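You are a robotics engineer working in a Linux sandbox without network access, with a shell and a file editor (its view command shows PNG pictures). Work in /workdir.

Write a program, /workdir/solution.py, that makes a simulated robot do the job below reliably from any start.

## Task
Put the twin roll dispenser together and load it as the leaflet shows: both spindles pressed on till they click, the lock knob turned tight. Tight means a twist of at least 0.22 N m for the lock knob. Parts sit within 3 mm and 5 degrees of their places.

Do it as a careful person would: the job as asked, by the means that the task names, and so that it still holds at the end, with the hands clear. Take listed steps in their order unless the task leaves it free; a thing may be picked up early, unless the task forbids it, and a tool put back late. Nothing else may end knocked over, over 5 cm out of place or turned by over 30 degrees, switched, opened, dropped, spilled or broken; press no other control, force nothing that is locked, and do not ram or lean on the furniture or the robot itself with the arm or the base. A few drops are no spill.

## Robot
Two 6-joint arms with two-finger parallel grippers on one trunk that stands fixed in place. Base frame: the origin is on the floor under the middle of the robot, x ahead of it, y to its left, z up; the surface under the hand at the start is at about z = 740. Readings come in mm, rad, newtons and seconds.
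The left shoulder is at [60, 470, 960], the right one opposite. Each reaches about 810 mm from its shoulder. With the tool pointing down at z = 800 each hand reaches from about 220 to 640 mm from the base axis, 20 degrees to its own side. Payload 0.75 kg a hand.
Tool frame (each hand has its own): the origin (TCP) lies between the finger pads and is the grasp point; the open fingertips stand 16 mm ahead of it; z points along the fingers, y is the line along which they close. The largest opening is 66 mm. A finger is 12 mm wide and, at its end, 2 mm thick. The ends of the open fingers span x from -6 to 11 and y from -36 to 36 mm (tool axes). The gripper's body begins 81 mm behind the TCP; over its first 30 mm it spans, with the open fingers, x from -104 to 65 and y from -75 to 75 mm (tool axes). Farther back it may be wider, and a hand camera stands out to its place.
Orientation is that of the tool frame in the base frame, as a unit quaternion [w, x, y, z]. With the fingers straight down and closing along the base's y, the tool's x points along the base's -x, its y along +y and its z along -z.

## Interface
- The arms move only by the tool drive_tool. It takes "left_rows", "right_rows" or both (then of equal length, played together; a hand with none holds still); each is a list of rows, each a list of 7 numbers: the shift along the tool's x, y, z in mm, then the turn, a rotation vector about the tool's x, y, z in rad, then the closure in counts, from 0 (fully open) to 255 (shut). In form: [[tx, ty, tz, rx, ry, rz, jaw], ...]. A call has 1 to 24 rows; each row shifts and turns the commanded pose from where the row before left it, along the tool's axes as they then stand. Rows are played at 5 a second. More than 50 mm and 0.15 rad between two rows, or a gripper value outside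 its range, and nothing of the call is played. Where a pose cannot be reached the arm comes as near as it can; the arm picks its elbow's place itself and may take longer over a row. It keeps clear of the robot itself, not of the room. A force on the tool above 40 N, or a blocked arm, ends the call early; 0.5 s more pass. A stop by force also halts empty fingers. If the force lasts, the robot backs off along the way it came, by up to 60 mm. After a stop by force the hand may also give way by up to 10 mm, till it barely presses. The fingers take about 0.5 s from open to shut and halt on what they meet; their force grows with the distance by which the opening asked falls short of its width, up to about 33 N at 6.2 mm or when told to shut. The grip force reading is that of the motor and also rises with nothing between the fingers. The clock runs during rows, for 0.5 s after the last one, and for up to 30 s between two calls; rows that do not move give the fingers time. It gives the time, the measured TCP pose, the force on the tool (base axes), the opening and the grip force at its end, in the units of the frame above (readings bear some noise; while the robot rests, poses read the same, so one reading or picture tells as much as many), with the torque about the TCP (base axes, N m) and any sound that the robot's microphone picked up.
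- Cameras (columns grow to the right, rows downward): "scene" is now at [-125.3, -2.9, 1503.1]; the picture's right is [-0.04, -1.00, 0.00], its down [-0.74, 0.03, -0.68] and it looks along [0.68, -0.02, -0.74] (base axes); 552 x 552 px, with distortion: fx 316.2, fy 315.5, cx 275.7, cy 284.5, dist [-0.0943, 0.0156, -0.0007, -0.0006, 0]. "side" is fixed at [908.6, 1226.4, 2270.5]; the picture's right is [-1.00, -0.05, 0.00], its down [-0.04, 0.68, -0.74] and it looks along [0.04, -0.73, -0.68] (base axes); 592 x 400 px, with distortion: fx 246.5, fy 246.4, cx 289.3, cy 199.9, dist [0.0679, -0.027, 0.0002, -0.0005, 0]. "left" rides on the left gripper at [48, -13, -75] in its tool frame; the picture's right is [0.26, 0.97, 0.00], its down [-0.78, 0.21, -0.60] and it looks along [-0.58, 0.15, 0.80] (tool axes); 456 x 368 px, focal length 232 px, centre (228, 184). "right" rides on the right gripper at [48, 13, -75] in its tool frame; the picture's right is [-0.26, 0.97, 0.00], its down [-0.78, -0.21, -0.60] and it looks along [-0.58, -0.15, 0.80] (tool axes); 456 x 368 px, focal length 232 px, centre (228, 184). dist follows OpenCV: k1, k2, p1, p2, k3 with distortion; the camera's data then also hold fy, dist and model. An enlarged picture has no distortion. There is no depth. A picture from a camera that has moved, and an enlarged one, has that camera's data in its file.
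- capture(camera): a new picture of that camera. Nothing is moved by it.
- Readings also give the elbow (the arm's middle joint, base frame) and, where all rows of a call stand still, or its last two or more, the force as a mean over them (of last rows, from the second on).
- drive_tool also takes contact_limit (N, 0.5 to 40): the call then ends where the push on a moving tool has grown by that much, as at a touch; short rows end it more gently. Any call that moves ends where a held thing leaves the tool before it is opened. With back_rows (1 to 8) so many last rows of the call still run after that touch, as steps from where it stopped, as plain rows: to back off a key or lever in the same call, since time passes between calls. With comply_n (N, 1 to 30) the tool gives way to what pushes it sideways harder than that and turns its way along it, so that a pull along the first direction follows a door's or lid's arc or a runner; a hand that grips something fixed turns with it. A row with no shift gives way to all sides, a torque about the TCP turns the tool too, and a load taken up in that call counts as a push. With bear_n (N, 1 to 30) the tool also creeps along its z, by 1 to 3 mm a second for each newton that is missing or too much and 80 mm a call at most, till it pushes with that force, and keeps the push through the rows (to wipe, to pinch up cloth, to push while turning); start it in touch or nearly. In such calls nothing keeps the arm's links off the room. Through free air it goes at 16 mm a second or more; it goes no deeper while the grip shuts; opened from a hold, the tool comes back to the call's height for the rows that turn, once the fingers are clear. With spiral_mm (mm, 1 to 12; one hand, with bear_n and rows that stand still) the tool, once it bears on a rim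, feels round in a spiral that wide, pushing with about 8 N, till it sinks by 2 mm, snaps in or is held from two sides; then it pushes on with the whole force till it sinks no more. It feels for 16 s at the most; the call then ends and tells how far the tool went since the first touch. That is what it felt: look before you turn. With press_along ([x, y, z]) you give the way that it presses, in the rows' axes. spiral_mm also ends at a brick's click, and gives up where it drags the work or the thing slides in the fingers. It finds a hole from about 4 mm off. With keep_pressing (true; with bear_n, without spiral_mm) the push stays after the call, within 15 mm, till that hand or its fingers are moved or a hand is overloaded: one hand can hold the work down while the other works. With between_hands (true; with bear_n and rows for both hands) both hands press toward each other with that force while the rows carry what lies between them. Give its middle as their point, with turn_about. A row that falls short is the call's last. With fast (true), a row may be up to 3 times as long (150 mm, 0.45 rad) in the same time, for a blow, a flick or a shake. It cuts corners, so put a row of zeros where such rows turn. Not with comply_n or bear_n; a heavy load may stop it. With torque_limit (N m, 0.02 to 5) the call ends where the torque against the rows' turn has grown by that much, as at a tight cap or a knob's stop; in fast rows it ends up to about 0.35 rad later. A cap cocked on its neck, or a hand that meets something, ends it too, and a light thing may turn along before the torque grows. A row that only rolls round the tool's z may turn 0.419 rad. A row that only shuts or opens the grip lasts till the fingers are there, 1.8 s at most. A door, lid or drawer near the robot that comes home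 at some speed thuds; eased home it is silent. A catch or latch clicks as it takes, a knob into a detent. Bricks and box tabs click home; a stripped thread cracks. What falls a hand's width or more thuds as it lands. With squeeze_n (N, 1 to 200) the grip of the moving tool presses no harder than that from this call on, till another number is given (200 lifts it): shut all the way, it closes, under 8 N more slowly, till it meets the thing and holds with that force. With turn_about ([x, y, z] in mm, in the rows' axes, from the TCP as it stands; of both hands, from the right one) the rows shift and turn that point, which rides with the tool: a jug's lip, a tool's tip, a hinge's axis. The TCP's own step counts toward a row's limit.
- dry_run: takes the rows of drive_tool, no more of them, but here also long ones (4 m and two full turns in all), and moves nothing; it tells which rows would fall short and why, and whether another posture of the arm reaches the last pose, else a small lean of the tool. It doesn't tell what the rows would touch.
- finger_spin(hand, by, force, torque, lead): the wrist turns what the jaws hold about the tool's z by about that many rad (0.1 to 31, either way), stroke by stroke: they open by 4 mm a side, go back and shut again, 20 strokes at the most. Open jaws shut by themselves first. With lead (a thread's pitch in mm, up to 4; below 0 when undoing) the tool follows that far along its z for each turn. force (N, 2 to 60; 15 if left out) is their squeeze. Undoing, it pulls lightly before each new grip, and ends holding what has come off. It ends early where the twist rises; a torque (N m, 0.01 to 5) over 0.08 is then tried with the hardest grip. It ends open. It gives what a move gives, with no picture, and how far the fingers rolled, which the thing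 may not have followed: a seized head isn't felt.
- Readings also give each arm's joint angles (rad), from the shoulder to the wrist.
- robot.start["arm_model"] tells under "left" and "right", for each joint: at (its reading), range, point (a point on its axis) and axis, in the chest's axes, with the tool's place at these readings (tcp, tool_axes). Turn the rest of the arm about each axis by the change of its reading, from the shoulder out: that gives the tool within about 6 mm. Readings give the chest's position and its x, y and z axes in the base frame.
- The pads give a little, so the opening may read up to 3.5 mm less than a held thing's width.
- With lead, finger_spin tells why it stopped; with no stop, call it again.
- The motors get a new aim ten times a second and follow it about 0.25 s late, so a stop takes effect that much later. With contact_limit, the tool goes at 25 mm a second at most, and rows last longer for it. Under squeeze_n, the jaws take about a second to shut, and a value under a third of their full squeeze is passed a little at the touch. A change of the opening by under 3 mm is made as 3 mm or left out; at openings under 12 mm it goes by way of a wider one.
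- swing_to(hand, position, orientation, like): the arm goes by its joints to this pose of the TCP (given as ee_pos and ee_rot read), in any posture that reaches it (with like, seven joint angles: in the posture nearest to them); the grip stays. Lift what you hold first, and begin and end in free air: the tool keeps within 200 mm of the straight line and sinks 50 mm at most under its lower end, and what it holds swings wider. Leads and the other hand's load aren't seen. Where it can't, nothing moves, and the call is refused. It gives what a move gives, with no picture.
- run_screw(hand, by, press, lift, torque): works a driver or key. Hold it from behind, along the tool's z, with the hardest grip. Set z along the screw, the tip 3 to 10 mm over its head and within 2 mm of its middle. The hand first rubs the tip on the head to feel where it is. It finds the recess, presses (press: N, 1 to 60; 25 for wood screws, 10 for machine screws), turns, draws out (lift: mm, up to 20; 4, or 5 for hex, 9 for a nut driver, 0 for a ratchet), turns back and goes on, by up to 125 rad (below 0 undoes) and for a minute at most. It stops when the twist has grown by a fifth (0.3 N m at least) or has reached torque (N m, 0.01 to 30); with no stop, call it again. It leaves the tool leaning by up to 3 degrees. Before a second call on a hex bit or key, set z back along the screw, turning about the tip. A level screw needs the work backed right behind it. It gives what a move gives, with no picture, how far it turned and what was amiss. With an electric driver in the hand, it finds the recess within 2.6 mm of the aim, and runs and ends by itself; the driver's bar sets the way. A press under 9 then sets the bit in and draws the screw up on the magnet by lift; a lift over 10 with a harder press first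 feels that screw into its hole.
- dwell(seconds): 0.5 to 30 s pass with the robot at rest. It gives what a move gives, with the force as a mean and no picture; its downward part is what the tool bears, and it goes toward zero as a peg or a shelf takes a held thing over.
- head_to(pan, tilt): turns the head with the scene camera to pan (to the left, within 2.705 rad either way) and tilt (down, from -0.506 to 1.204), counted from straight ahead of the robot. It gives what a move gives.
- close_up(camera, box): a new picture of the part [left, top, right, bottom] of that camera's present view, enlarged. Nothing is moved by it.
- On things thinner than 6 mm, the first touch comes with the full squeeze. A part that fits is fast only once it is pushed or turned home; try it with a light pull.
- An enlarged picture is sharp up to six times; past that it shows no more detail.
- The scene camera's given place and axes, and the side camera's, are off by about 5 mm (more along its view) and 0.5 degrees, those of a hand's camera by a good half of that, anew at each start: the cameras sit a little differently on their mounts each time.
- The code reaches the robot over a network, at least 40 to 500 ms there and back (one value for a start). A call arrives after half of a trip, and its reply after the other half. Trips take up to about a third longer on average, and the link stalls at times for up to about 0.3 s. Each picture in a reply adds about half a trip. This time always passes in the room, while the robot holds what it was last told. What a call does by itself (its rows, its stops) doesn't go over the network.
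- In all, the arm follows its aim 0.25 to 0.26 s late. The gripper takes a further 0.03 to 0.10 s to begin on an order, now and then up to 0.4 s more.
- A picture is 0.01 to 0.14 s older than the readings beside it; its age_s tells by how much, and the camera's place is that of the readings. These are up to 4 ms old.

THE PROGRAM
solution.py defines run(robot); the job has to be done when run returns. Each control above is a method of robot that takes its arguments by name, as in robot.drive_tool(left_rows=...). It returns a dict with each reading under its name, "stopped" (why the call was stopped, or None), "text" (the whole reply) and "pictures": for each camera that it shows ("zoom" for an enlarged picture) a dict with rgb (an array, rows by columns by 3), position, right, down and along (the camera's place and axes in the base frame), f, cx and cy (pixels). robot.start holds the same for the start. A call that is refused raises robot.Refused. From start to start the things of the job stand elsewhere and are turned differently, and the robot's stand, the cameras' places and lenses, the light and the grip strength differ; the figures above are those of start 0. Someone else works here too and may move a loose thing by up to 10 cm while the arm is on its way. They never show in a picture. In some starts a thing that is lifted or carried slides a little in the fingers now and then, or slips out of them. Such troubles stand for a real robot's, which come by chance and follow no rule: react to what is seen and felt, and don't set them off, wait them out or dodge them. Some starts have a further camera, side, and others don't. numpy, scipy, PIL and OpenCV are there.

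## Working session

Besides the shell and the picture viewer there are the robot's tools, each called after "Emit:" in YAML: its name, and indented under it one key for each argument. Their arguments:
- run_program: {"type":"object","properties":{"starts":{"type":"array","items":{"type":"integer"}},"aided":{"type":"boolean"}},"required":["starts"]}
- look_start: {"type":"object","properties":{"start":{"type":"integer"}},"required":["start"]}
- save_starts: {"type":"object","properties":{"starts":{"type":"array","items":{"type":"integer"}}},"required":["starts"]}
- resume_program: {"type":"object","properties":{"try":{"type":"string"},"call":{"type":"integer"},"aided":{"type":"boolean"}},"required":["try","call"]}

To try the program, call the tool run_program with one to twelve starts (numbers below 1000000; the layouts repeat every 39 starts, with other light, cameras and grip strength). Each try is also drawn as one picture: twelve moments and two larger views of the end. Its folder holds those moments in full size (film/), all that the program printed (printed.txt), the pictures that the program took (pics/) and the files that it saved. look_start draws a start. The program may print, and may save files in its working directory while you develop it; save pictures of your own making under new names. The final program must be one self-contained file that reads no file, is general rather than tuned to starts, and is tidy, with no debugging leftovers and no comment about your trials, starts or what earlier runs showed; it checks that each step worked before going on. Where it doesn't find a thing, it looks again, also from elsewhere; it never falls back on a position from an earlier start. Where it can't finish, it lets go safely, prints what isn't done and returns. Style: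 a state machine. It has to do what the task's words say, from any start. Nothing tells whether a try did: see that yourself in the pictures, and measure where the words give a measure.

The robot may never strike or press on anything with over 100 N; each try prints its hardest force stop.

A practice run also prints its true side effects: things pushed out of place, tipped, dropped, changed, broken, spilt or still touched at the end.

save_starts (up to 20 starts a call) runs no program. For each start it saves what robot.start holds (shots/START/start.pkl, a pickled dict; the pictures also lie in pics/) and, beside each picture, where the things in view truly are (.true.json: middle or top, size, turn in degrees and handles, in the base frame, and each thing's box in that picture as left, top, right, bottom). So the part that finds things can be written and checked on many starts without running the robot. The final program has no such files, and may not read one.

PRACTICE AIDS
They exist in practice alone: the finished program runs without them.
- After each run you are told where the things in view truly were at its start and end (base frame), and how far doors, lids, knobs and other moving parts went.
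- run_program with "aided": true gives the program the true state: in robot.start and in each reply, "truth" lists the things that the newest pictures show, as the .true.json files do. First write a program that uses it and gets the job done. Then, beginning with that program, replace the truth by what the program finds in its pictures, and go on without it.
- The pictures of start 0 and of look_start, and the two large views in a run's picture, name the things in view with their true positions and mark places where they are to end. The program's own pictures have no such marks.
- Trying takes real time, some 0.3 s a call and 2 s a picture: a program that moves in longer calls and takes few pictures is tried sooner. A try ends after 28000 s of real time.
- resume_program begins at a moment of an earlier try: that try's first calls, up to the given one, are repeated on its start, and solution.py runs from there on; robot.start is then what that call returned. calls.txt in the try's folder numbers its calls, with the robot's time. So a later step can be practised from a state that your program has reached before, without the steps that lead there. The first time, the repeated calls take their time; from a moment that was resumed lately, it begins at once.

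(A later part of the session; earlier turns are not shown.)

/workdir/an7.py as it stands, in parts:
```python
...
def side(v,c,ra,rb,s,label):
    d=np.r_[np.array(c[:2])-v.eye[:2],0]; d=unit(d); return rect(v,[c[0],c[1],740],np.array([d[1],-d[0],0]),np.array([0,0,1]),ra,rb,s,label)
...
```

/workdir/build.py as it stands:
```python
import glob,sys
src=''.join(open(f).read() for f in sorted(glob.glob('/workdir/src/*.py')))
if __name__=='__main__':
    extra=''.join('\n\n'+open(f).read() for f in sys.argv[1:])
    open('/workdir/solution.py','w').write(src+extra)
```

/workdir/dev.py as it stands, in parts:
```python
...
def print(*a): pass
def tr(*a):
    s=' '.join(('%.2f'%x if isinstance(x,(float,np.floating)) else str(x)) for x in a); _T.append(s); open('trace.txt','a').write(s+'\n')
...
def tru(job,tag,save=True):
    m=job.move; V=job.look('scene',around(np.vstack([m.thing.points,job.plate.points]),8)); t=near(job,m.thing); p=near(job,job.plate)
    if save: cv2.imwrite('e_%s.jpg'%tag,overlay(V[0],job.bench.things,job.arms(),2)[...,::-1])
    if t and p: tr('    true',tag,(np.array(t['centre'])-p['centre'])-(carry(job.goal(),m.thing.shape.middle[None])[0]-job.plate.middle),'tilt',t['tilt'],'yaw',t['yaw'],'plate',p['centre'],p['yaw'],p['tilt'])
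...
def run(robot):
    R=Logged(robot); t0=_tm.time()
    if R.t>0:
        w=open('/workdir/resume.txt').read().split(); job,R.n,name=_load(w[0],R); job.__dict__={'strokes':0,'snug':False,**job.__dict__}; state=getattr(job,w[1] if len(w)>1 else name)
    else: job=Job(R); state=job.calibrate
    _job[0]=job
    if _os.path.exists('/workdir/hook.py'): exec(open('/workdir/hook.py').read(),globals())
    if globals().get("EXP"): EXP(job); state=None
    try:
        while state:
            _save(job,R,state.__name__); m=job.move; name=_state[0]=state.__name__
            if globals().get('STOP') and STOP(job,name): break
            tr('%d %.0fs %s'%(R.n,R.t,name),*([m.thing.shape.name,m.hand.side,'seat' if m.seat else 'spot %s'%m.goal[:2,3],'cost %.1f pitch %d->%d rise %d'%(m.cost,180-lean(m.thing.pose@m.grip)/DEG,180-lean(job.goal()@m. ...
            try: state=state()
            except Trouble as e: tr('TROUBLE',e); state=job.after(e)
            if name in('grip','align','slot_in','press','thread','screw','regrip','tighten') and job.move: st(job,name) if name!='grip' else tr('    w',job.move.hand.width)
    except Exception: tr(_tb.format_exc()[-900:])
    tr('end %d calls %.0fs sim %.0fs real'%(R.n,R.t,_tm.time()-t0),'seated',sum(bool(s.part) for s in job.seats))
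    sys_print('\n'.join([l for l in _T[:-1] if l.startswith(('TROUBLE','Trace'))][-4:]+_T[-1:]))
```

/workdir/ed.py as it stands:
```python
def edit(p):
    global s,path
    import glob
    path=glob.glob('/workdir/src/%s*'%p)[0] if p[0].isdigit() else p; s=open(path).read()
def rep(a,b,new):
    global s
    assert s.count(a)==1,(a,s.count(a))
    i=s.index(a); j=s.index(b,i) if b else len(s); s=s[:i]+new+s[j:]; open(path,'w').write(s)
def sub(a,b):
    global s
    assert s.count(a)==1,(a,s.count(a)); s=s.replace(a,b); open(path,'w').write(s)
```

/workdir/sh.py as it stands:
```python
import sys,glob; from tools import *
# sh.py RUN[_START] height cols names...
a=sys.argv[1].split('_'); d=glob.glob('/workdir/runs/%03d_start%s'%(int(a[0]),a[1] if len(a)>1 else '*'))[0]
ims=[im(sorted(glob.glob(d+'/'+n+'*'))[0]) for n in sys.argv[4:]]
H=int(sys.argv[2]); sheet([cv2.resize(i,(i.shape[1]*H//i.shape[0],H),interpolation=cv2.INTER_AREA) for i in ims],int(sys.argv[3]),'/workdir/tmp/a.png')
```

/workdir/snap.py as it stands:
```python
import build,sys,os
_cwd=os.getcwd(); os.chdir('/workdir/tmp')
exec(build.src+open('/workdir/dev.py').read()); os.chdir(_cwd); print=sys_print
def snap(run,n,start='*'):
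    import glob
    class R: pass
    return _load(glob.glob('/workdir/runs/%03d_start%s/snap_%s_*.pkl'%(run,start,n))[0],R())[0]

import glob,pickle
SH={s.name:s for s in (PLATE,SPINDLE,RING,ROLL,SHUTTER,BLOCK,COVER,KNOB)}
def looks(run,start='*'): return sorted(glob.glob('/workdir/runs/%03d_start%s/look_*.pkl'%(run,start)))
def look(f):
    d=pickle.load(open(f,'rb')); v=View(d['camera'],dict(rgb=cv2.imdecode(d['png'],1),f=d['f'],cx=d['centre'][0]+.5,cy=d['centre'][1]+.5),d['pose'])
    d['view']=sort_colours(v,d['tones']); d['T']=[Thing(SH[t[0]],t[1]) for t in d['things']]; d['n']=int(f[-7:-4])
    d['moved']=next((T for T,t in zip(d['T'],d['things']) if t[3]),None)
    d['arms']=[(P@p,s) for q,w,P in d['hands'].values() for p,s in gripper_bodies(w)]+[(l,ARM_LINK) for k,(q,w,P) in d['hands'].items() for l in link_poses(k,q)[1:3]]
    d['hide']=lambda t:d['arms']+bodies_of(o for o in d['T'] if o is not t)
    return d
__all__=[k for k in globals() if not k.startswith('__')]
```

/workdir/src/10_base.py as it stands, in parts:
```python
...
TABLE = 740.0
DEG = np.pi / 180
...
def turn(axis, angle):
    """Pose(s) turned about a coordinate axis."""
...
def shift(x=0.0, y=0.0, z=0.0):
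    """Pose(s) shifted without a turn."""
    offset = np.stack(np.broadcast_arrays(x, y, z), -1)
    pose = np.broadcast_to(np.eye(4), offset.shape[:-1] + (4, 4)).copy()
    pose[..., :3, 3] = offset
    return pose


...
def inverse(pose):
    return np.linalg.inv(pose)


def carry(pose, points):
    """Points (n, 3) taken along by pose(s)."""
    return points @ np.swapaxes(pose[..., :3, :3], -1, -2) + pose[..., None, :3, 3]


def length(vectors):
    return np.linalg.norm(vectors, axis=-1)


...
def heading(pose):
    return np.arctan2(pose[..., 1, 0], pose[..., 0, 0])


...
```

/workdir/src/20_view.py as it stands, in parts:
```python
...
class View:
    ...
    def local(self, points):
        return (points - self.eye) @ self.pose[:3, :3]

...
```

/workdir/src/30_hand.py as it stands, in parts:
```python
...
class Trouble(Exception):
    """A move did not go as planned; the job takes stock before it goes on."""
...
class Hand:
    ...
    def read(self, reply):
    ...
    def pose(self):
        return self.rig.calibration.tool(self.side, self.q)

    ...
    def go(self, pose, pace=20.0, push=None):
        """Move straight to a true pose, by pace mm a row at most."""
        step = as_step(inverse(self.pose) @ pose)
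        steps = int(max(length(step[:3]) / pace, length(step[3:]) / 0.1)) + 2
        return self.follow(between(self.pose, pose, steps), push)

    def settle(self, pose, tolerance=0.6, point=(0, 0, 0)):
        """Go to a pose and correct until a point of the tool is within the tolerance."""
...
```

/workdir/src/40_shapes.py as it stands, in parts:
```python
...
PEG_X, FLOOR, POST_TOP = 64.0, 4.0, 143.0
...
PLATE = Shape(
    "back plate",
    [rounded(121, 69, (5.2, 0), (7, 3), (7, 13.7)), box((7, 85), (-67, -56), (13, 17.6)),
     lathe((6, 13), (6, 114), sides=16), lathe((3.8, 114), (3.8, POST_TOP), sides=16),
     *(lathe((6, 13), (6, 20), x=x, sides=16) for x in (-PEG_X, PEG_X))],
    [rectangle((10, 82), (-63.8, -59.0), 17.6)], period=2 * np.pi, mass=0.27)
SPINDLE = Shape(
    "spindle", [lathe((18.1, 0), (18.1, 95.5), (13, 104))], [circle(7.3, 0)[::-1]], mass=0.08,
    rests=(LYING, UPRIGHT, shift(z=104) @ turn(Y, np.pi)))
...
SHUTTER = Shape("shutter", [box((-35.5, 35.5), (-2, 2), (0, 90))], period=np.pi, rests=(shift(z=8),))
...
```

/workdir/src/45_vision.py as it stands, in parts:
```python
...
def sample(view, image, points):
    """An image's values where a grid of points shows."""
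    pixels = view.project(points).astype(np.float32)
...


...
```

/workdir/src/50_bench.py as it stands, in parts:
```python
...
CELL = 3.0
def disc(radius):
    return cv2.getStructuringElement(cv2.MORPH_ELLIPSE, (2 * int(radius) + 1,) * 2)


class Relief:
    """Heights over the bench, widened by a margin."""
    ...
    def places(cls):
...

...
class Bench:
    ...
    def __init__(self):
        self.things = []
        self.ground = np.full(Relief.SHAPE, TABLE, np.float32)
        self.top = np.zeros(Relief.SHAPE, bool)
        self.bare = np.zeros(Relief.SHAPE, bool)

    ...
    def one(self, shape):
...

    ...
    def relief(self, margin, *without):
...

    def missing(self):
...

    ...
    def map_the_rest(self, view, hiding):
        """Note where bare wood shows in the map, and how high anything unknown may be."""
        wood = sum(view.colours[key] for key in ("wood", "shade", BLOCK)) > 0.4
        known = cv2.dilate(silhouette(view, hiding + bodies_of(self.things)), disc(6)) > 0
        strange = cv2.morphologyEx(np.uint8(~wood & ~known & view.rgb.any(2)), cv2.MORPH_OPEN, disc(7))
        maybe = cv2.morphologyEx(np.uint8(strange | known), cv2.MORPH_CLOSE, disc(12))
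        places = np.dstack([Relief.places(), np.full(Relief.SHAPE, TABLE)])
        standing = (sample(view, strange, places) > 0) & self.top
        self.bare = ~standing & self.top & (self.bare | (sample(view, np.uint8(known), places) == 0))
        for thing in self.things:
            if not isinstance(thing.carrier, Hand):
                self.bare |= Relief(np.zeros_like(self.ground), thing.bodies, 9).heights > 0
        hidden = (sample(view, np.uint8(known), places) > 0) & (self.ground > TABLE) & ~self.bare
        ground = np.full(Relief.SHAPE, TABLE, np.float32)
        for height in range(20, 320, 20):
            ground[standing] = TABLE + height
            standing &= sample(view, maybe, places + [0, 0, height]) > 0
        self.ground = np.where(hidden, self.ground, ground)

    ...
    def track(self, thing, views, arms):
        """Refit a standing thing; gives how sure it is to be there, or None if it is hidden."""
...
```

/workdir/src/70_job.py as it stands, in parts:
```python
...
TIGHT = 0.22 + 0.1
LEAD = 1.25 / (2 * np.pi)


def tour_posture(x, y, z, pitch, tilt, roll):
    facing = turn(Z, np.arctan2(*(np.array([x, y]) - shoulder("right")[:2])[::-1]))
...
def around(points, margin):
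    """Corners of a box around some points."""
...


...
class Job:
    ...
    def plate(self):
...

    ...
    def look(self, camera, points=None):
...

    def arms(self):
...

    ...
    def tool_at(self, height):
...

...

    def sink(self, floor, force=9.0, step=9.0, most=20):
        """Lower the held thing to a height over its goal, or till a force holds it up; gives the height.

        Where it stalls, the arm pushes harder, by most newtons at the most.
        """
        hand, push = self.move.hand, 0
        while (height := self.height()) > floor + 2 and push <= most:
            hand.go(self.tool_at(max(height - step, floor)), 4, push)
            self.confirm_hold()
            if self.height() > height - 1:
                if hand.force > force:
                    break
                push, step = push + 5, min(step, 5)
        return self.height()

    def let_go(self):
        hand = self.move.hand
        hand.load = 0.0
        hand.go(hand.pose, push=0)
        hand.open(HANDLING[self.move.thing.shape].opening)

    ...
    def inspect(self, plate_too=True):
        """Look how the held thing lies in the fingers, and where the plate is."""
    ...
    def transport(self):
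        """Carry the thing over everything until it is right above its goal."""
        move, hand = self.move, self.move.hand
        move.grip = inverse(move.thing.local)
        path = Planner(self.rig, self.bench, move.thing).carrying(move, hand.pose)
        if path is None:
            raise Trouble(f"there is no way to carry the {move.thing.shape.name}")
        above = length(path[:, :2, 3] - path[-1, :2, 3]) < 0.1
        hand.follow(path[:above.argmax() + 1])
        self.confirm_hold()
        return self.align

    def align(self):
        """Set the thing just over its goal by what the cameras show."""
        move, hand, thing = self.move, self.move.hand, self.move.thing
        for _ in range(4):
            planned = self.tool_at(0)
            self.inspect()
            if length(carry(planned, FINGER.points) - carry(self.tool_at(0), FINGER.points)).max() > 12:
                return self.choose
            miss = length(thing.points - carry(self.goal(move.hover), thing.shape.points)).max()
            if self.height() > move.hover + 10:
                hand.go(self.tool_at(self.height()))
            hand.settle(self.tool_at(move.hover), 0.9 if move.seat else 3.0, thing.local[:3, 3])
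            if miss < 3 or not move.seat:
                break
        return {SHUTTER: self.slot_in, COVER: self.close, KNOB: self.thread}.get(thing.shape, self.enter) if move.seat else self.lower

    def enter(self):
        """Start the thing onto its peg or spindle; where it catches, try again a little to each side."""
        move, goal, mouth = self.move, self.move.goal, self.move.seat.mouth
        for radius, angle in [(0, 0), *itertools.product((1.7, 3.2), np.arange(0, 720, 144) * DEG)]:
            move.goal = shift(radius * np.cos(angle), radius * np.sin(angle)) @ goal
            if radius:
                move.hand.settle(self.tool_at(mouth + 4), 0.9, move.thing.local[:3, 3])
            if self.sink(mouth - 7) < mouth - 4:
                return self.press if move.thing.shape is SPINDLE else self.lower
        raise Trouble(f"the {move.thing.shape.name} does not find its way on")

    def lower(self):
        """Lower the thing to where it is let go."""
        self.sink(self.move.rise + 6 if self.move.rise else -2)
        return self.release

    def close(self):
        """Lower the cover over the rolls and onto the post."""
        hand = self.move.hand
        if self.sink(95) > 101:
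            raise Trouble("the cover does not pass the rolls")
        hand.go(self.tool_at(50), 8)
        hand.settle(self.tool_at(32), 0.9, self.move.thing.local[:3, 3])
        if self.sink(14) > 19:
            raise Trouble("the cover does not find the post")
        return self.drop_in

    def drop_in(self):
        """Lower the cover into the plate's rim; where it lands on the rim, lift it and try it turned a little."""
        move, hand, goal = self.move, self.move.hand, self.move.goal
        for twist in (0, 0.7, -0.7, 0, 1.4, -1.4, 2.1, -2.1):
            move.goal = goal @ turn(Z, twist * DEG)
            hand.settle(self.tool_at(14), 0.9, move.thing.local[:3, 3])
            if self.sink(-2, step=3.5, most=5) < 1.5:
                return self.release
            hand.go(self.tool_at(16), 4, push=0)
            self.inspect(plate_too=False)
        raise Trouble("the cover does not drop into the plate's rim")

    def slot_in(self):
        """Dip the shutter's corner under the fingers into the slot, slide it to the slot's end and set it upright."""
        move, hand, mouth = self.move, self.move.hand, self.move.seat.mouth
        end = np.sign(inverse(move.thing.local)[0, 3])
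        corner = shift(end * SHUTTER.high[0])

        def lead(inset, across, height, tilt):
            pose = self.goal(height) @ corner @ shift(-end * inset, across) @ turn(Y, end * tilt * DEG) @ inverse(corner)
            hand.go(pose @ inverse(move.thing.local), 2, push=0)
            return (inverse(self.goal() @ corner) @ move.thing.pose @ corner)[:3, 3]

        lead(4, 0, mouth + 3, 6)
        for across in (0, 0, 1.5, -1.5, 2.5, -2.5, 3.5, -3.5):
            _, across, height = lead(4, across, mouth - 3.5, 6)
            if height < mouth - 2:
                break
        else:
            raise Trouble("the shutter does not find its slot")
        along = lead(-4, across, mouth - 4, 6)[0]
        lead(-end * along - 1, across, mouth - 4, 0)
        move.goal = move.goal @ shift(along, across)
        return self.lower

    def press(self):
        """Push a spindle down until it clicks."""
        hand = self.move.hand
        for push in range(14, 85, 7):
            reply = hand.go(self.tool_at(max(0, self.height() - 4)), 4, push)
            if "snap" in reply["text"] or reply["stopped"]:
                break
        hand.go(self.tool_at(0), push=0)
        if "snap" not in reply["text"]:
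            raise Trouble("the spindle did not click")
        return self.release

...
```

```bash
cd /workdir && cat runs/051*/trace.txt | sed 's/  */ /g' | cut -c1-100; cut -c1-140 runs/051*/calls.log | tail -14
```

```text
 fit back plate ['r', 's'] 0.80 [ 0.07 -0.11 0. ] [ 0. 0. -0.03]
 fit cover ['r', 's'] 0.96 [-0.72 1.58 -0.13] [-0.35 -0.11 -0.25]
 fit back plate ['r', 's'] 0.76 [ 0.13 -0.2 0. ] [ 0. 0. -0.04]
 fit cover ['r', 's'] 0.95 [ 0.05 0.01 -0.04] [ 0.13 -0.03 -0.08]
 428 p0 to 138 rel [ -0.5 2.1 138.4] [ 0.3 0.5 -0.1] F [7.32, 11.91, -0.16] w 41.30
 429 p0 to 129 rel [ 1.8 1.4 127.6] [ 0.1 -0.1 0.2] F [-3.03, -4.15, -3.45] w 41.30
 430 p0 to 119 rel [ -0.5 4.2 122.4] [ 0.2 0.4 -0. ] F [0.6, 1.4, 0.06] w 41.30
 431 p0 to 113 rel [ 1. 3.1 113.2] [0.1 0.1 0.2] F [-2.78, -4.32, -3.63] w 41.30
 432 p0 to 104 rel [ 1. 3. 105.1] [ 0.1 0.1 -0.1] F [1.24, 2.14, -0.24] w 41.30
 433 p0 to 96 rel [-0.3 3. 96.2] [0.2 0.3 0.1] F [1.69, 2.0, -0.1] w 41.30
 439 p0 to 22 rel [-2.7 -0.9 24.7] [ 0.2 0.6 -0.5] F [2.45, 0.9, 9.23] w 41.40
 440 p0 to 16 rel [-5.4 -0.9 24.7] [ 0.3 1.2 -0.8] F [-1.55, -4.94, 8.36] w 41.40
 441 p5 to 20 rel [-4.6 -1.5 24.6] [ 0. 0.8 -0.7] F [-3.61, -6.64, 2.81] w 41.40
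 442 p10 to 20 rel [-4.7 -1.4 24.6] [ 0. 0.8 -0.7] F [-2.91, -5.58, 5.79] w 41.40
 443 p15 to 20 rel [-4.9 -1.7 24.5] [-0.1 0.8 -0.5] F [-0.66, -2.44, 10.29] w 41.40
430 692.6 drive_tool right {} p[347.2, 28.7, 999.2] F[0.8, 0.7, 0.1] w41.3 g33.3  
431 694.4 drive_tool right {} p[346.3, 27.9, 990.0] F[-3.5, -5.9, -3.6] w41.3 g32.9  
432 696.2 drive_tool right {} p[346.1, 28.0, 981.9] F[2.5, 1.5, -0.1] w41.3 g33.4  
433 698.1 drive_tool right {} p[345.7, 29.0, 973.0] F[1.3, 2.3, -1.2] w41.3 g32.9  
434 700.5 drive_tool right {} p[338.1, 35.0, 936.8] F[-2.0, 0.3, 3.8] w41.4 g32.7  
435 702.1 drive_tool right {} p[348.3, 25.8, 909.6] F[0.5, -0.4, 2.2] w41.4 g32.8  
436 703.6 drive_tool right {} p[348.6, 25.7, 908.9] F[1.5, -1.5, 4.9] w41.6 g33.0  
437 705.0 drive_tool right {} p[348.4, 25.8, 908.6] F[0.1, -4.1, 4.3] w41.6 g33.2  
438 706.4 drive_tool right {} p[341.2, 30.1, 907.9] F[2.7, 0.5, 3.1] w41.4 g32.9  
439 708.2 drive_tool right {} p[340.0, 31.2, 901.5] F[2.4, 0.9, 9.5] w41.4 g32.9  
440 710.0 drive_tool right {} p[339.6, 32.6, 901.4] F[-1.8, -4.3, 8.4] w41.4 g32.1  
441 711.6 drive_tool right {} p[339.7, 32.6, 901.3] F[-3.6, -6.8, 2.2] w41.4 g33.1  
442 713.2 drive_tool right {} p[339.8, 32.7, 901.3] F[-2.7, -6.9, 5.8] w41.4 g32.7  
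443 714.8 drive_tool right {} p[339.8, 32.8, 901.2] F[-1.1, -2.1, 10.9] w41.4 g32.8  
```

View /workdir/runs/051_start27/film.png

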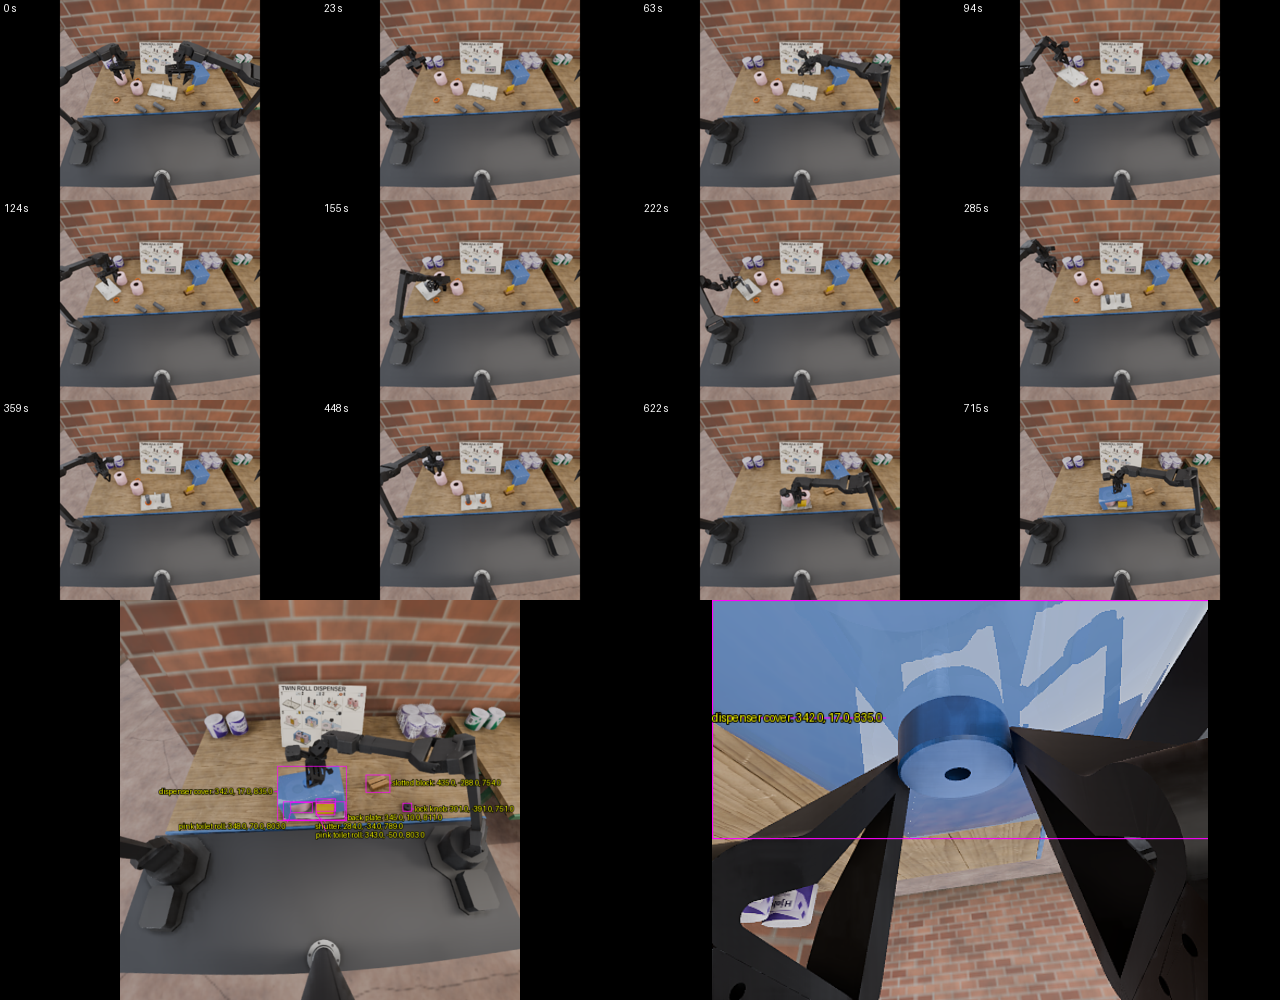

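```bash
cd /workdir && cat > hook.py <<'EOF'
def EXP(job):
    m=job.move; h=m.hand
    for x in job.rig.hands.values(): x.read(job.rig.robot.start)
    tr(h.q,h.read_pose[:3,3])
    tru(job,'c',1)
    for t in job.rig.robot.truth: tr(t['name'],t['centre'],t['yaw'],t['tilt'])
    job.look('right',around(np.vstack([m.thing.points,job.plate.points]),8))
EOF
./rs 49 420 align 27; tail -3 runs/051_start27/calls.txt
```

```text
/workdir/runs/049_start27/snap_420_align.pkl align
441 711.6 s drive_tool
442 713.2 s drive_tool
443 714.8 s drive_tool
```

Emit:
resume_program:
  try: "051_start27"
  call: 434
  aided: true

```text
start 27: the program ran to its end; ended at 701 s after 2 calls; force stops 0; side effects: dp cover is still touched; picture: runs/052_start27/film.png
truly, at the start (base frame, mm): back plate middle [459.0, -49.0, 811.0], turned -107.0 degrees; dispenser cover middle [650.0, -396.0, 805.0], turned -167.0 degrees; shutter middle [434.0, -288.0, 793.0], turned -69.0 degrees; brake ring middle [384.0, 374.0, 745.0], turned 25.0 degrees; pink toilet roll middle [476.0, 184.0, 789.0], turned -172.0 degrees; brake ring middle [619.0, 199.0, 745.0], turned 174.0 degrees; pink toilet roll middle [610.0, 357.0, 789.0], turned -30.0 degrees; lock knob middle [301.0, -391.0, 751.0], turned 178.0 degrees; roll spindle middle [289.0, -5.0, 758.0], turned -130.0 degrees; roll spindle middle [276.0, 143.0, 758.0], turned -125.0 degrees; slotted block middle [434.0, -288.0, 754.0], turned -69.0 degrees
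truly, at the end (base frame, mm): back plate middle [343.0, 22.0, 811.0], turned -87.0 degrees; dispenser cover middle [349.0, 22.0, 856.0], turned -87.0 degrees; shutter middle [284.0, -26.0, 789.0], turned -87.0 degrees; pink toilet roll middle [341.0, 85.0, 803.0], turned 159.0 degrees; pink toilet roll middle [346.0, -43.0, 803.0], turned -101.0 degrees; lock knob middle [301.0, -391.0, 751.0], turned 178.0 degrees; roll spindle middle [340.0, 85.0, 796.0], turned 167.0 degrees; slotted block middle [435.0, -288.0, 754.0], turned -68.0 degrees
end 422 calls 700s sim 2s real seated 7
```

```bash
cd /workdir && cat runs/052*/trace.txt; python3 sh.py 52 520 2 v_421 v_422
```

```text
[ 1.    0.6   1.16  0.15  1.07 -0.68] [344.9  28.2 930. ]
    true c [ 6.  0. 47.] tilt 1 yaw -87.00 plate [343.0, 22.0, 811.0] -87.00 0
back plate [343.0, 22.0, 811.0] -87.00 0
dispenser cover [349.0, 22.0, 856.0] -87.00 1
shutter [284.0, -26.0, 789.0] -87.00 0
pink toilet roll [341.0, 85.0, 803.0] 159.00 0
pink toilet roll [346.0, -43.0, 803.0] -101.00 0
lock knob [301.0, -391.0, 751.0] 178.00 0
roll spindle [340.0, 85.0, 796.0] 167.00 0
roll spindle [346.0, -41.0, 796.0] -27.00 0
slotted block [435.0, -288.0, 754.0] -68.00 0
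end 422 calls 700s sim 2s real seated 7
```

View /workdir/tmp/a.png

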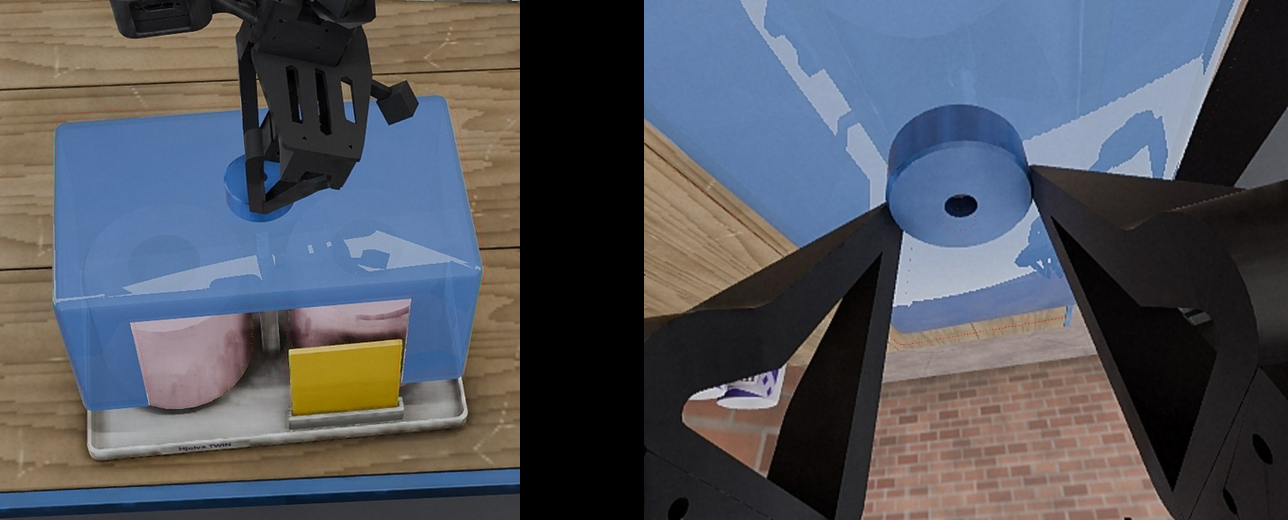

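```bash
cd /workdir && cat > e.py <<'EOF'
from ed import *
edit('70')
rep('''    def enter(self):''','''    def lower(self):''','''    def enter(self):
        """Start the thing onto its peg or spindle."""
        self.feel_way_on(self.move.seat.mouth)
        return self.press if self.move.thing.shape is SPINDLE else self.lower

''')
sub('''    def let_go(self):''','''    def feel_way_on(self, mouth, **gently):
        """Lower the held thing past a height at which it may catch; if it does, try a little to each side."""
        move, goal = self.move, self.move.goal
        for radius, angle in [(0, 0), *itertools.product((1.7, 3.2), np.arange(0, 720, 144) * DEG)]:
            move.goal = shift(radius * np.cos(angle), radius * np.sin(angle)) @ goal
            move.hand.settle(self.tool_at(mouth + 5), 0.9, move.thing.local[:3, 3]) if radius else None
            if self.sink(mouth - 7, **gently) < mouth - 4:
                return
        raise Trouble(f"the {move.thing.shape.name} does not find its way on")

    def let_go(self):''')
sub('''            move.hand.settle(self.tool_at(mouth + 5), 0.9, move.thing.local[:3, 3]) if radius else None
''','''            if radius:
                self.poise(mouth + 5)
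''')
sub('''    def sink(self, floor''','''    def poise(self, height, tolerance=0.9):
        """Hold the thing just above its goal, as exactly as the arm can."""
        self.move.hand.settle(self.tool_at(height), tolerance, self.move.thing.local[:3, 3])

    def sink(self, floor''')
sub("hand.settle(self.tool_at(move.hover), 0.9 if move.seat else 3.0, thing.local[:3, 3])","self.poise(move.hover, 0.9 if move.seat else 3.0)")
sub("            hand.settle(self.tool_at(14), 0.9, move.thing.local[:3, 3])\n","            self.poise(14)\n")
rep('''    def close(self):''','''    def drop_in(self):''','''    def close(self):
        """Lower the cover over the rolls, with its front wall well clear of the shutter, and onto the post."""
        move, hand, mouth = self.move, self.move.hand, POST_TOP - FLOOR - 114
        for height in range(130, mouth + 10, -13):
            aim = self.goal(height) @ shift(y=-5) @ inverse(move.thing.local)
            hand.go(aim, 5)
            if length(hand.pose[:3, 3] - aim[:3, 3]) > 7:
                raise Trouble("the cover met something on its way down")
        self.poise(mouth + 6)
        self.feel_way_on(mouth, step=4.5, most=5)
        return self.drop_in

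''')
sub("POST_TOP - FLOOR - 114","25")
sub("        move, hand, mouth = self.move, self.move.hand, 25\n        for height in range(130, mouth + 10, -13):","        move, hand = self.move, self.move.hand\n        for height in range(130, 35, -13):")
sub("""        self.poise(mouth + 6)
        self.feel_way_on(mouth, step=4.5, most=5)""","""        self.poise(ON_POST_TIP + 6)
        self.feel_way_on(ON_POST_TIP, step=4.5, most=5)""")
sub("LEAD = 1.25 / (2 * np.pi)\n","LEAD = 1.25 / (2 * np.pi)\n# How far above its seat the cover is when its top meets the post.\nON_POST_TIP = 25.0\n")
EOF
python3 e.py; cat > hook.py <<'EOF'
def EXP(job):
    m=job.move; h=m.hand; g=m.goal
    for err in (0,1,-1,2,-2,0):
        m.goal=g; n=job.rig.robot.n
        try:
            if err==0: job.align(); job.close()
            m.goal=m.goal@turn(Z,err*DEG); n=job.rig.robot.n
            job.drop_in(); res='ok'
        except Trouble as e: res='FAIL %s'%e
        tr('RESULT',err,res,job.rig.robot.n-n,job.height(),(heading(m.goal)-heading(g))/DEG); tru(job,'c',0)
        if err==-2: h.go(job.tool_at(150),8,0); job.bench.track(job.plate,job.look('scene',around(job.plate.points,10)),job.arms())
        else: h.go(job.tool_at(16),4,0); job.inspect(False)
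EOF
./rs 49 420 align 27
```

```text
/workdir/runs/049_start27/snap_420_align.pkl align
```

Emit:
resume_program:
  try: "049_start27"
  call: 420
  aided: true

```text
start 27: the program ran to its end; ended at 989 s after 243 calls; force stops 0; side effects: dp cover is still touched; picture: runs/053_start27/film.png
truly, at the start (base frame, mm): back plate middle [459.0, -49.0, 811.0], turned -107.0 degrees; dispenser cover middle [650.0, -396.0, 805.0], turned -167.0 degrees; shutter middle [434.0, -288.0, 793.0], turned -69.0 degrees; brake ring middle [384.0, 374.0, 745.0], turned 25.0 degrees; pink toilet roll middle [476.0, 184.0, 789.0], turned -172.0 degrees; brake ring middle [619.0, 199.0, 745.0], turned 174.0 degrees; pink toilet roll middle [610.0, 357.0, 789.0], turned -30.0 degrees; lock knob middle [301.0, -391.0, 751.0], turned 178.0 degrees; roll spindle middle [289.0, -5.0, 758.0], turned -130.0 degrees; roll spindle middle [276.0, 143.0, 758.0], turned -125.0 degrees; slotted block middle [434.0, -288.0, 754.0], turned -69.0 degrees
truly, at the end (base frame, mm): back plate middle [347.0, 23.0, 811.0], turned -86.0 degrees; dispenser cover middle [346.0, 22.0, 822.0], turned -86.0 degrees; shutter middle [288.0, -26.0, 789.0], turned -86.0 degrees; pink toilet roll middle [344.0, 87.0, 803.0], turned 160.0 degrees; pink toilet roll middle [351.0, -42.0, 803.0], turned -100.0 degrees; lock knob middle [301.0, -391.0, 751.0], turned 178.0 degrees; roll spindle middle [342.0, 86.0, 796.0], turned 168.0 degrees; slotted block middle [435.0, -288.0, 754.0], turned -68.0 degrees
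end 663 calls 988s sim 287s real seated 7
```

```bash
cd /workdir && grep -B1 'RESULT\|fit cover\|Trace\|Error' runs/053*/trace.txt | grep -v '^--\|back plate' | sed 's/  */ /g; s/F \[.*,//; s/w 41.*//' | cut -c1-100 | head -70; grep true runs/053*/trace.txt
```

```text
 fit cover ['r', 's'] 0.95 [-0.75 1.54 -0.07] [-0.38 -0.12 -0.25]
 fit cover ['r', 's'] 0.95 [ 0.04 -0.12 0.06] [ 0.1 -0.05 -0.07]
 452 p5 to -2 rel [-0.6 0.3 0.2] [-0. 0.2 -0.1]  5.91] 
RESULT 0 ok 10 0.18 0.00
 454 p0 to 16 rel [ 0.8 0.8 13.1] [ 0. -0.2 -0.2]  -7.4] 
 fit cover ['r', 's'] 0.82 [-0.15 0.38 0.02] [0.17 0.02 0.33]
 464 p0 to 16 rel [ 0.7 1.6 15.9] [ 0.2 0.1 -0.2]  -7.41] 
 fit cover ['r', 's'] 0.81 [-0.08 -1.38 -0.13] [-1.23 -0.01 -0.2 ]
 476 p0 to 16 rel [-3.1 0.7 17.2] [ 0.1 0.2 -0. ]  -4.76] 
 fit cover ['r', 's'] 0.81 [-0.06 1.47 0.09] [1.38 0.13 0.15]
 488 p5 to -2 rel [-1.2 0.5 -0.1] [0.1 0.2 0.2]  1.36] 
RESULT 1 ok 32 -0.05 0.30
 490 p0 to 16 rel [-0. -1.5 14.3] [-0.4 0. 0.6]  -7.23] 
 fit cover ['r', 's'] 0.81 [0.02 0.16 0.21] [-0.07 -0.16 -0.14]
 501 p0 to 16 rel [-0.7 -0. 14.6] [-0.1 -0.1 0.3]  -6.58] 
 fit cover ['r', 's'] 0.82 [-0.17 -0.22 -0.1 ] [-0.07 0.08 0.06]
 507 p0 to -2 rel [-1.7 0.4 -0.1] [0.1 0.3 0.2]  9.37] 
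RESULT -1 ok 15 -0.12 -0.30
 509 p0 to 16 rel [ 0.7 -1. 12.2] [-0.2 -0.1 0.1]  -7.56] 
 fit cover ['r', 's'] 0.82 [ 0.05 0.4 -0.06] [0.36 0.04 0.23]
 517 p0 to 16 rel [ 1.5 -0.2 13. ] [-0. -0.3 -0.3]  -7.15] 
 fit cover ['r', 's'] 0.80 [-0.06 -0.4 0.26] [-0.3 0.17 0.1 ]
 525 p0 to 16 rel [-0.5 1.1 16.6] [-0. 0.1 0.3]  -6.92] 
 fit cover ['r', 's'] 0.80 [-0.08 -0.56 -0.11] [-0.48 0.02 -0.05]
 536 p5 to -2 rel [-0.9 -0.2 0.1] [-0.1 0.4 -0.2]  1.93] 
RESULT 2 ok 25 0.08 1.30
 538 p0 to 16 rel [-0.2 0.5 15.8] [ 0.2 0.5 -0.1]  -7.03] 
 fit cover ['r', 's'] 0.81 [-0.01 -0. 0.02] [-0.21 -0.05 -0.23]
 547 p0 to 16 rel [-0.8 -0.6 14.2] [-0.1 -0.1 0.3]  -6.89] 
 fit cover ['r', 's'] 0.82 [-0.12 -0.21 0.08] [0.07 0.05 0.07]
 555 p0 to 16 rel [ 0.4 0. 13.4] [-0.2 -0. 0.1]  -7.22] 
 fit cover ['r', 's'] 0.82 [-0. -0.32 -0.07] [-0.17 -0. -0.06]
 564 p0 to 16 rel [-0.9 -0.3 14.8] [ 0.1 0.3 -0. ]  -7.07] 
 fit cover ['r', 's'] 0.82 [ 0.08 -0.08 -0.02] [-0.08 0.17 0.3 ]
 576 p0 to 16 rel [ 0.5 0.2 15.9] [ 0.1 0.1 -0. ]  -6.73] 
 fit cover ['r', 's'] 0.82 [-0.28 -0.13 0.5 ] [-0.15 0.27 0.04]
 586 p0 to 16 rel [-1.1 1.7 16.3] [ 0. 0.2 -0.3]  -6.42] 
 fit cover ['r', 's'] 0.81 [-0.13 1.03 -0.41] [ 0.93 -0.16 0.16]
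 595 p0 to 16 rel [ 0.7 -1.5 16.4] [-0.2 0.1 -0.1]  -6.97] 
 fit cover ['r', 's'] 0.83 [-0.1 -0.29 0.25] [-0.2 0.13 0.11]
 604 p5 to -2 rel [-0.3 0.1 0.2] [ 0.1 -0.1 0.1]  5.8] 
RESULT -2 ok 64 0.24 0.10
 fit cover ['r', 's'] 0.88 [0.16 0.26 0.05] [ 0.26 0. -0.11]
 fit cover ['r', 's'] 0.84 [-0.1 -0.12 -0.27] [ 0.13 0.08 -0.01]
 636 p0 to 16 rel [-2. 0.8 20.9] [0.2 0.3 0. ]  -6.81] 
 fit cover ['r', 's'] 0.81 [ 0.4 -0.72 -0.06] [-0.87 -0.23 0.21]
 649 p0 to 16 rel [-0.2 -0.5 14.2] [-0.3 -0.1 -0.2]  -7.43] 
 fit cover ['r', 's'] 0.82 [-0.35 1.01 0.1 ] [0.95 0.04 0.16]
 659 p0 to -1 rel [-1.4 0.4 -0. ] [0.1 0.2 0.2]  6.64] 
RESULT 0 ok 31 -0.04 -0.70
 661 p0 to 16 rel [ 2. -1.7 11.7] [-0.3 -0.4 0.3]  -7.3] 
 fit cover ['r', 's'] 0.82 [0.17 0.43 0.12] [0.48 0.06 0.04]
    true c [1. 0. 1.] tilt 0 yaw -87.00 plate [345.0, 23.0, 811.0] -87.00 0
    true c [1. 0. 1.] tilt 0 yaw -87.00 plate [345.0, 23.0, 811.0] -87.00 0
    true c [0. 0. 0.] tilt 0 yaw -87.00 plate [346.0, 23.0, 811.0] -87.00 0
    true c [0. 1. 1.] tilt 0 yaw -86.00 plate [345.0, 22.0, 811.0] -87.00 0
    true c [0. 0. 0.] tilt 0 yaw -87.00 plate [346.0, 23.0, 811.0] -87.00 0
    true c [0. 0. 0.] tilt 0 yaw -86.00 plate [347.0, 24.0, 811.0] -86.00 0
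```

```bash
cd /workdir && cat > e.py <<'EOF'
from ed import *
edit('70')
sub("(0, 0.7, -0.7, 0, 1.4, -1.4, 2.1, -2.1)","(0, 0.4, -0.4, 0, 0.8, -0.8, 1.3, -1.3, 2, -2)")
sub('''        move.goal = move.goal @ shift(along, across)
        return self.lower
''','''        return self.slide_home(along, across)

    def slide_home(self, along, across):
        goal = self.move.goal
        self.move.goal = goal @ shift(along, across)
        self.sink(-2)
        self.move.goal = goal
        self.inspect()
        foot = np.array([[-35, 0, 0], [35, 0, 0]])
        if length(carry(self.move.thing.pose, foot) - carry(self.goal(), foot)).max() > 3.5:
            raise Trouble("the shutter does not stand in its slot")
        return self.release
''')
rep('''        return self.slide_home(along, across)''','''    def press(self):''','''        goal, move.goal = move.goal, move.goal @ shift(along, across)
        self.sink(-2)
        move.goal = goal
        return self.confirm_slot

    def confirm_slot(self):
        """See that the shutter's lower edge is all the way down in the slot before it is let go."""
        self.inspect()
        edge = np.outer((-1, 1), SHUTTER.high * (1, 0, 0))
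        if length(carry(self.move.thing.pose, edge) - carry(self.goal(), edge)).max() > 3.5:
            raise Trouble("the shutter does not stand in its slot")
        return self.release

''')
edit('dev.py')
sub("'slot_in','press'","'slot_in','confirm_slot','press'")
EOF
python3 e.py; cat > t1.py <<'EOF'
from snap import *
ims=[]
for k in (27,8):
    J=snap(49,58,k); B=J.bench
    H=B.relief(3).heights-TABLE
    ims.append(cv2.resize(np.uint8(np.dstack([B.top*100,B.bare*100,np.clip(H*.8+(H>0)*50,0,255)])),None,fx=1.6,fy=1.6,interpolation=cv2.INTER_NEAREST)[::-1,::-1][100:])
    print(k,'near',Relief.places()[B.top][:,0].min(),Relief.places()[B.top][:,1].min(),Relief.places()[B.top][:,1].max(),B.missing(), B.one(PLATE).pose[:2,3])
cv2.imwrite('tmp/a.png',np.vstack(ims))
EOF
python3 t1.py
```

```text
27 near 252.0 -748.0 638.0 [] [459.7  -54.31]
8 near 249.0 -841.0 545.0 [] [ 536.52 -210.13]
```

View /workdir/tmp/a.png

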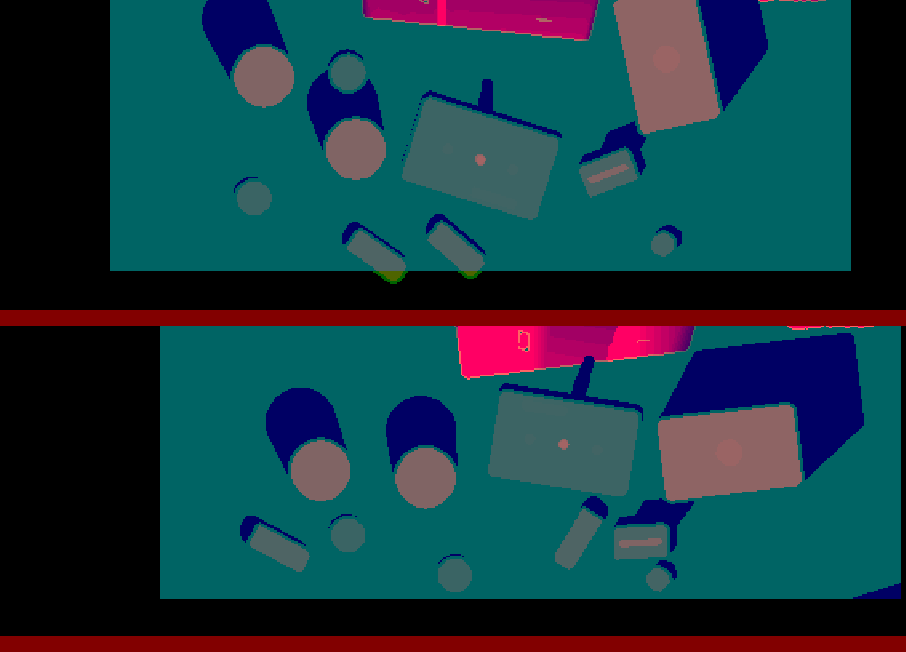

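```bash
cd /workdir && cat > e.py <<'EOF'
from ed import *
edit('50')
rep('''        self.bare = ~standing & self.top & (self.bare |''','''        ground = np.full(Relief.SHAPE, TABLE, np.float32)
        for height''','''        hidden = sample(view, np.uint8(known), places) > 0
        if not self.missing():
            hidden &= cv2.dilate(np.uint8(standing), disc(100 / CELL)) > 0
        self.bare = ~standing & self.top & (self.bare | ~hidden)
        for thing in self.things:
            if not isinstance(thing.carrier, Hand):
                self.bare |= Relief(np.zeros_like(self.ground), thing.bodies, 9).heights > 0
''')
sub("self.ground = np.where(hidden, self.ground, ground)","self.ground = np.where(hidden & ~self.bare, np.maximum(self.ground, ground), ground)")
sub('''        """Note where bare wood shows in the map, and how high anything unknown may be."""
''','''        """Note where the bench is bare, and how high anything unknown may be.

        What is hidden counts as bare if no part is missing and nothing unknown stands near it.
        """
''')
EOF
python3 e.py; echo "" > hook.py; python3 build.py dev.py; python3 simplan.py 0 8
```

```text
0 19s [R<3 315,570] [k<5 420,660] [P>5 315,60 0°] s< [s<5 521,524] s< r< r< R< R< Sh> C> k<
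8 12s [r>3 375,-645] [R<3 420,585] [P>15 345,15 -170°] s< s> r< r> R< R< Sh> C> k>
```

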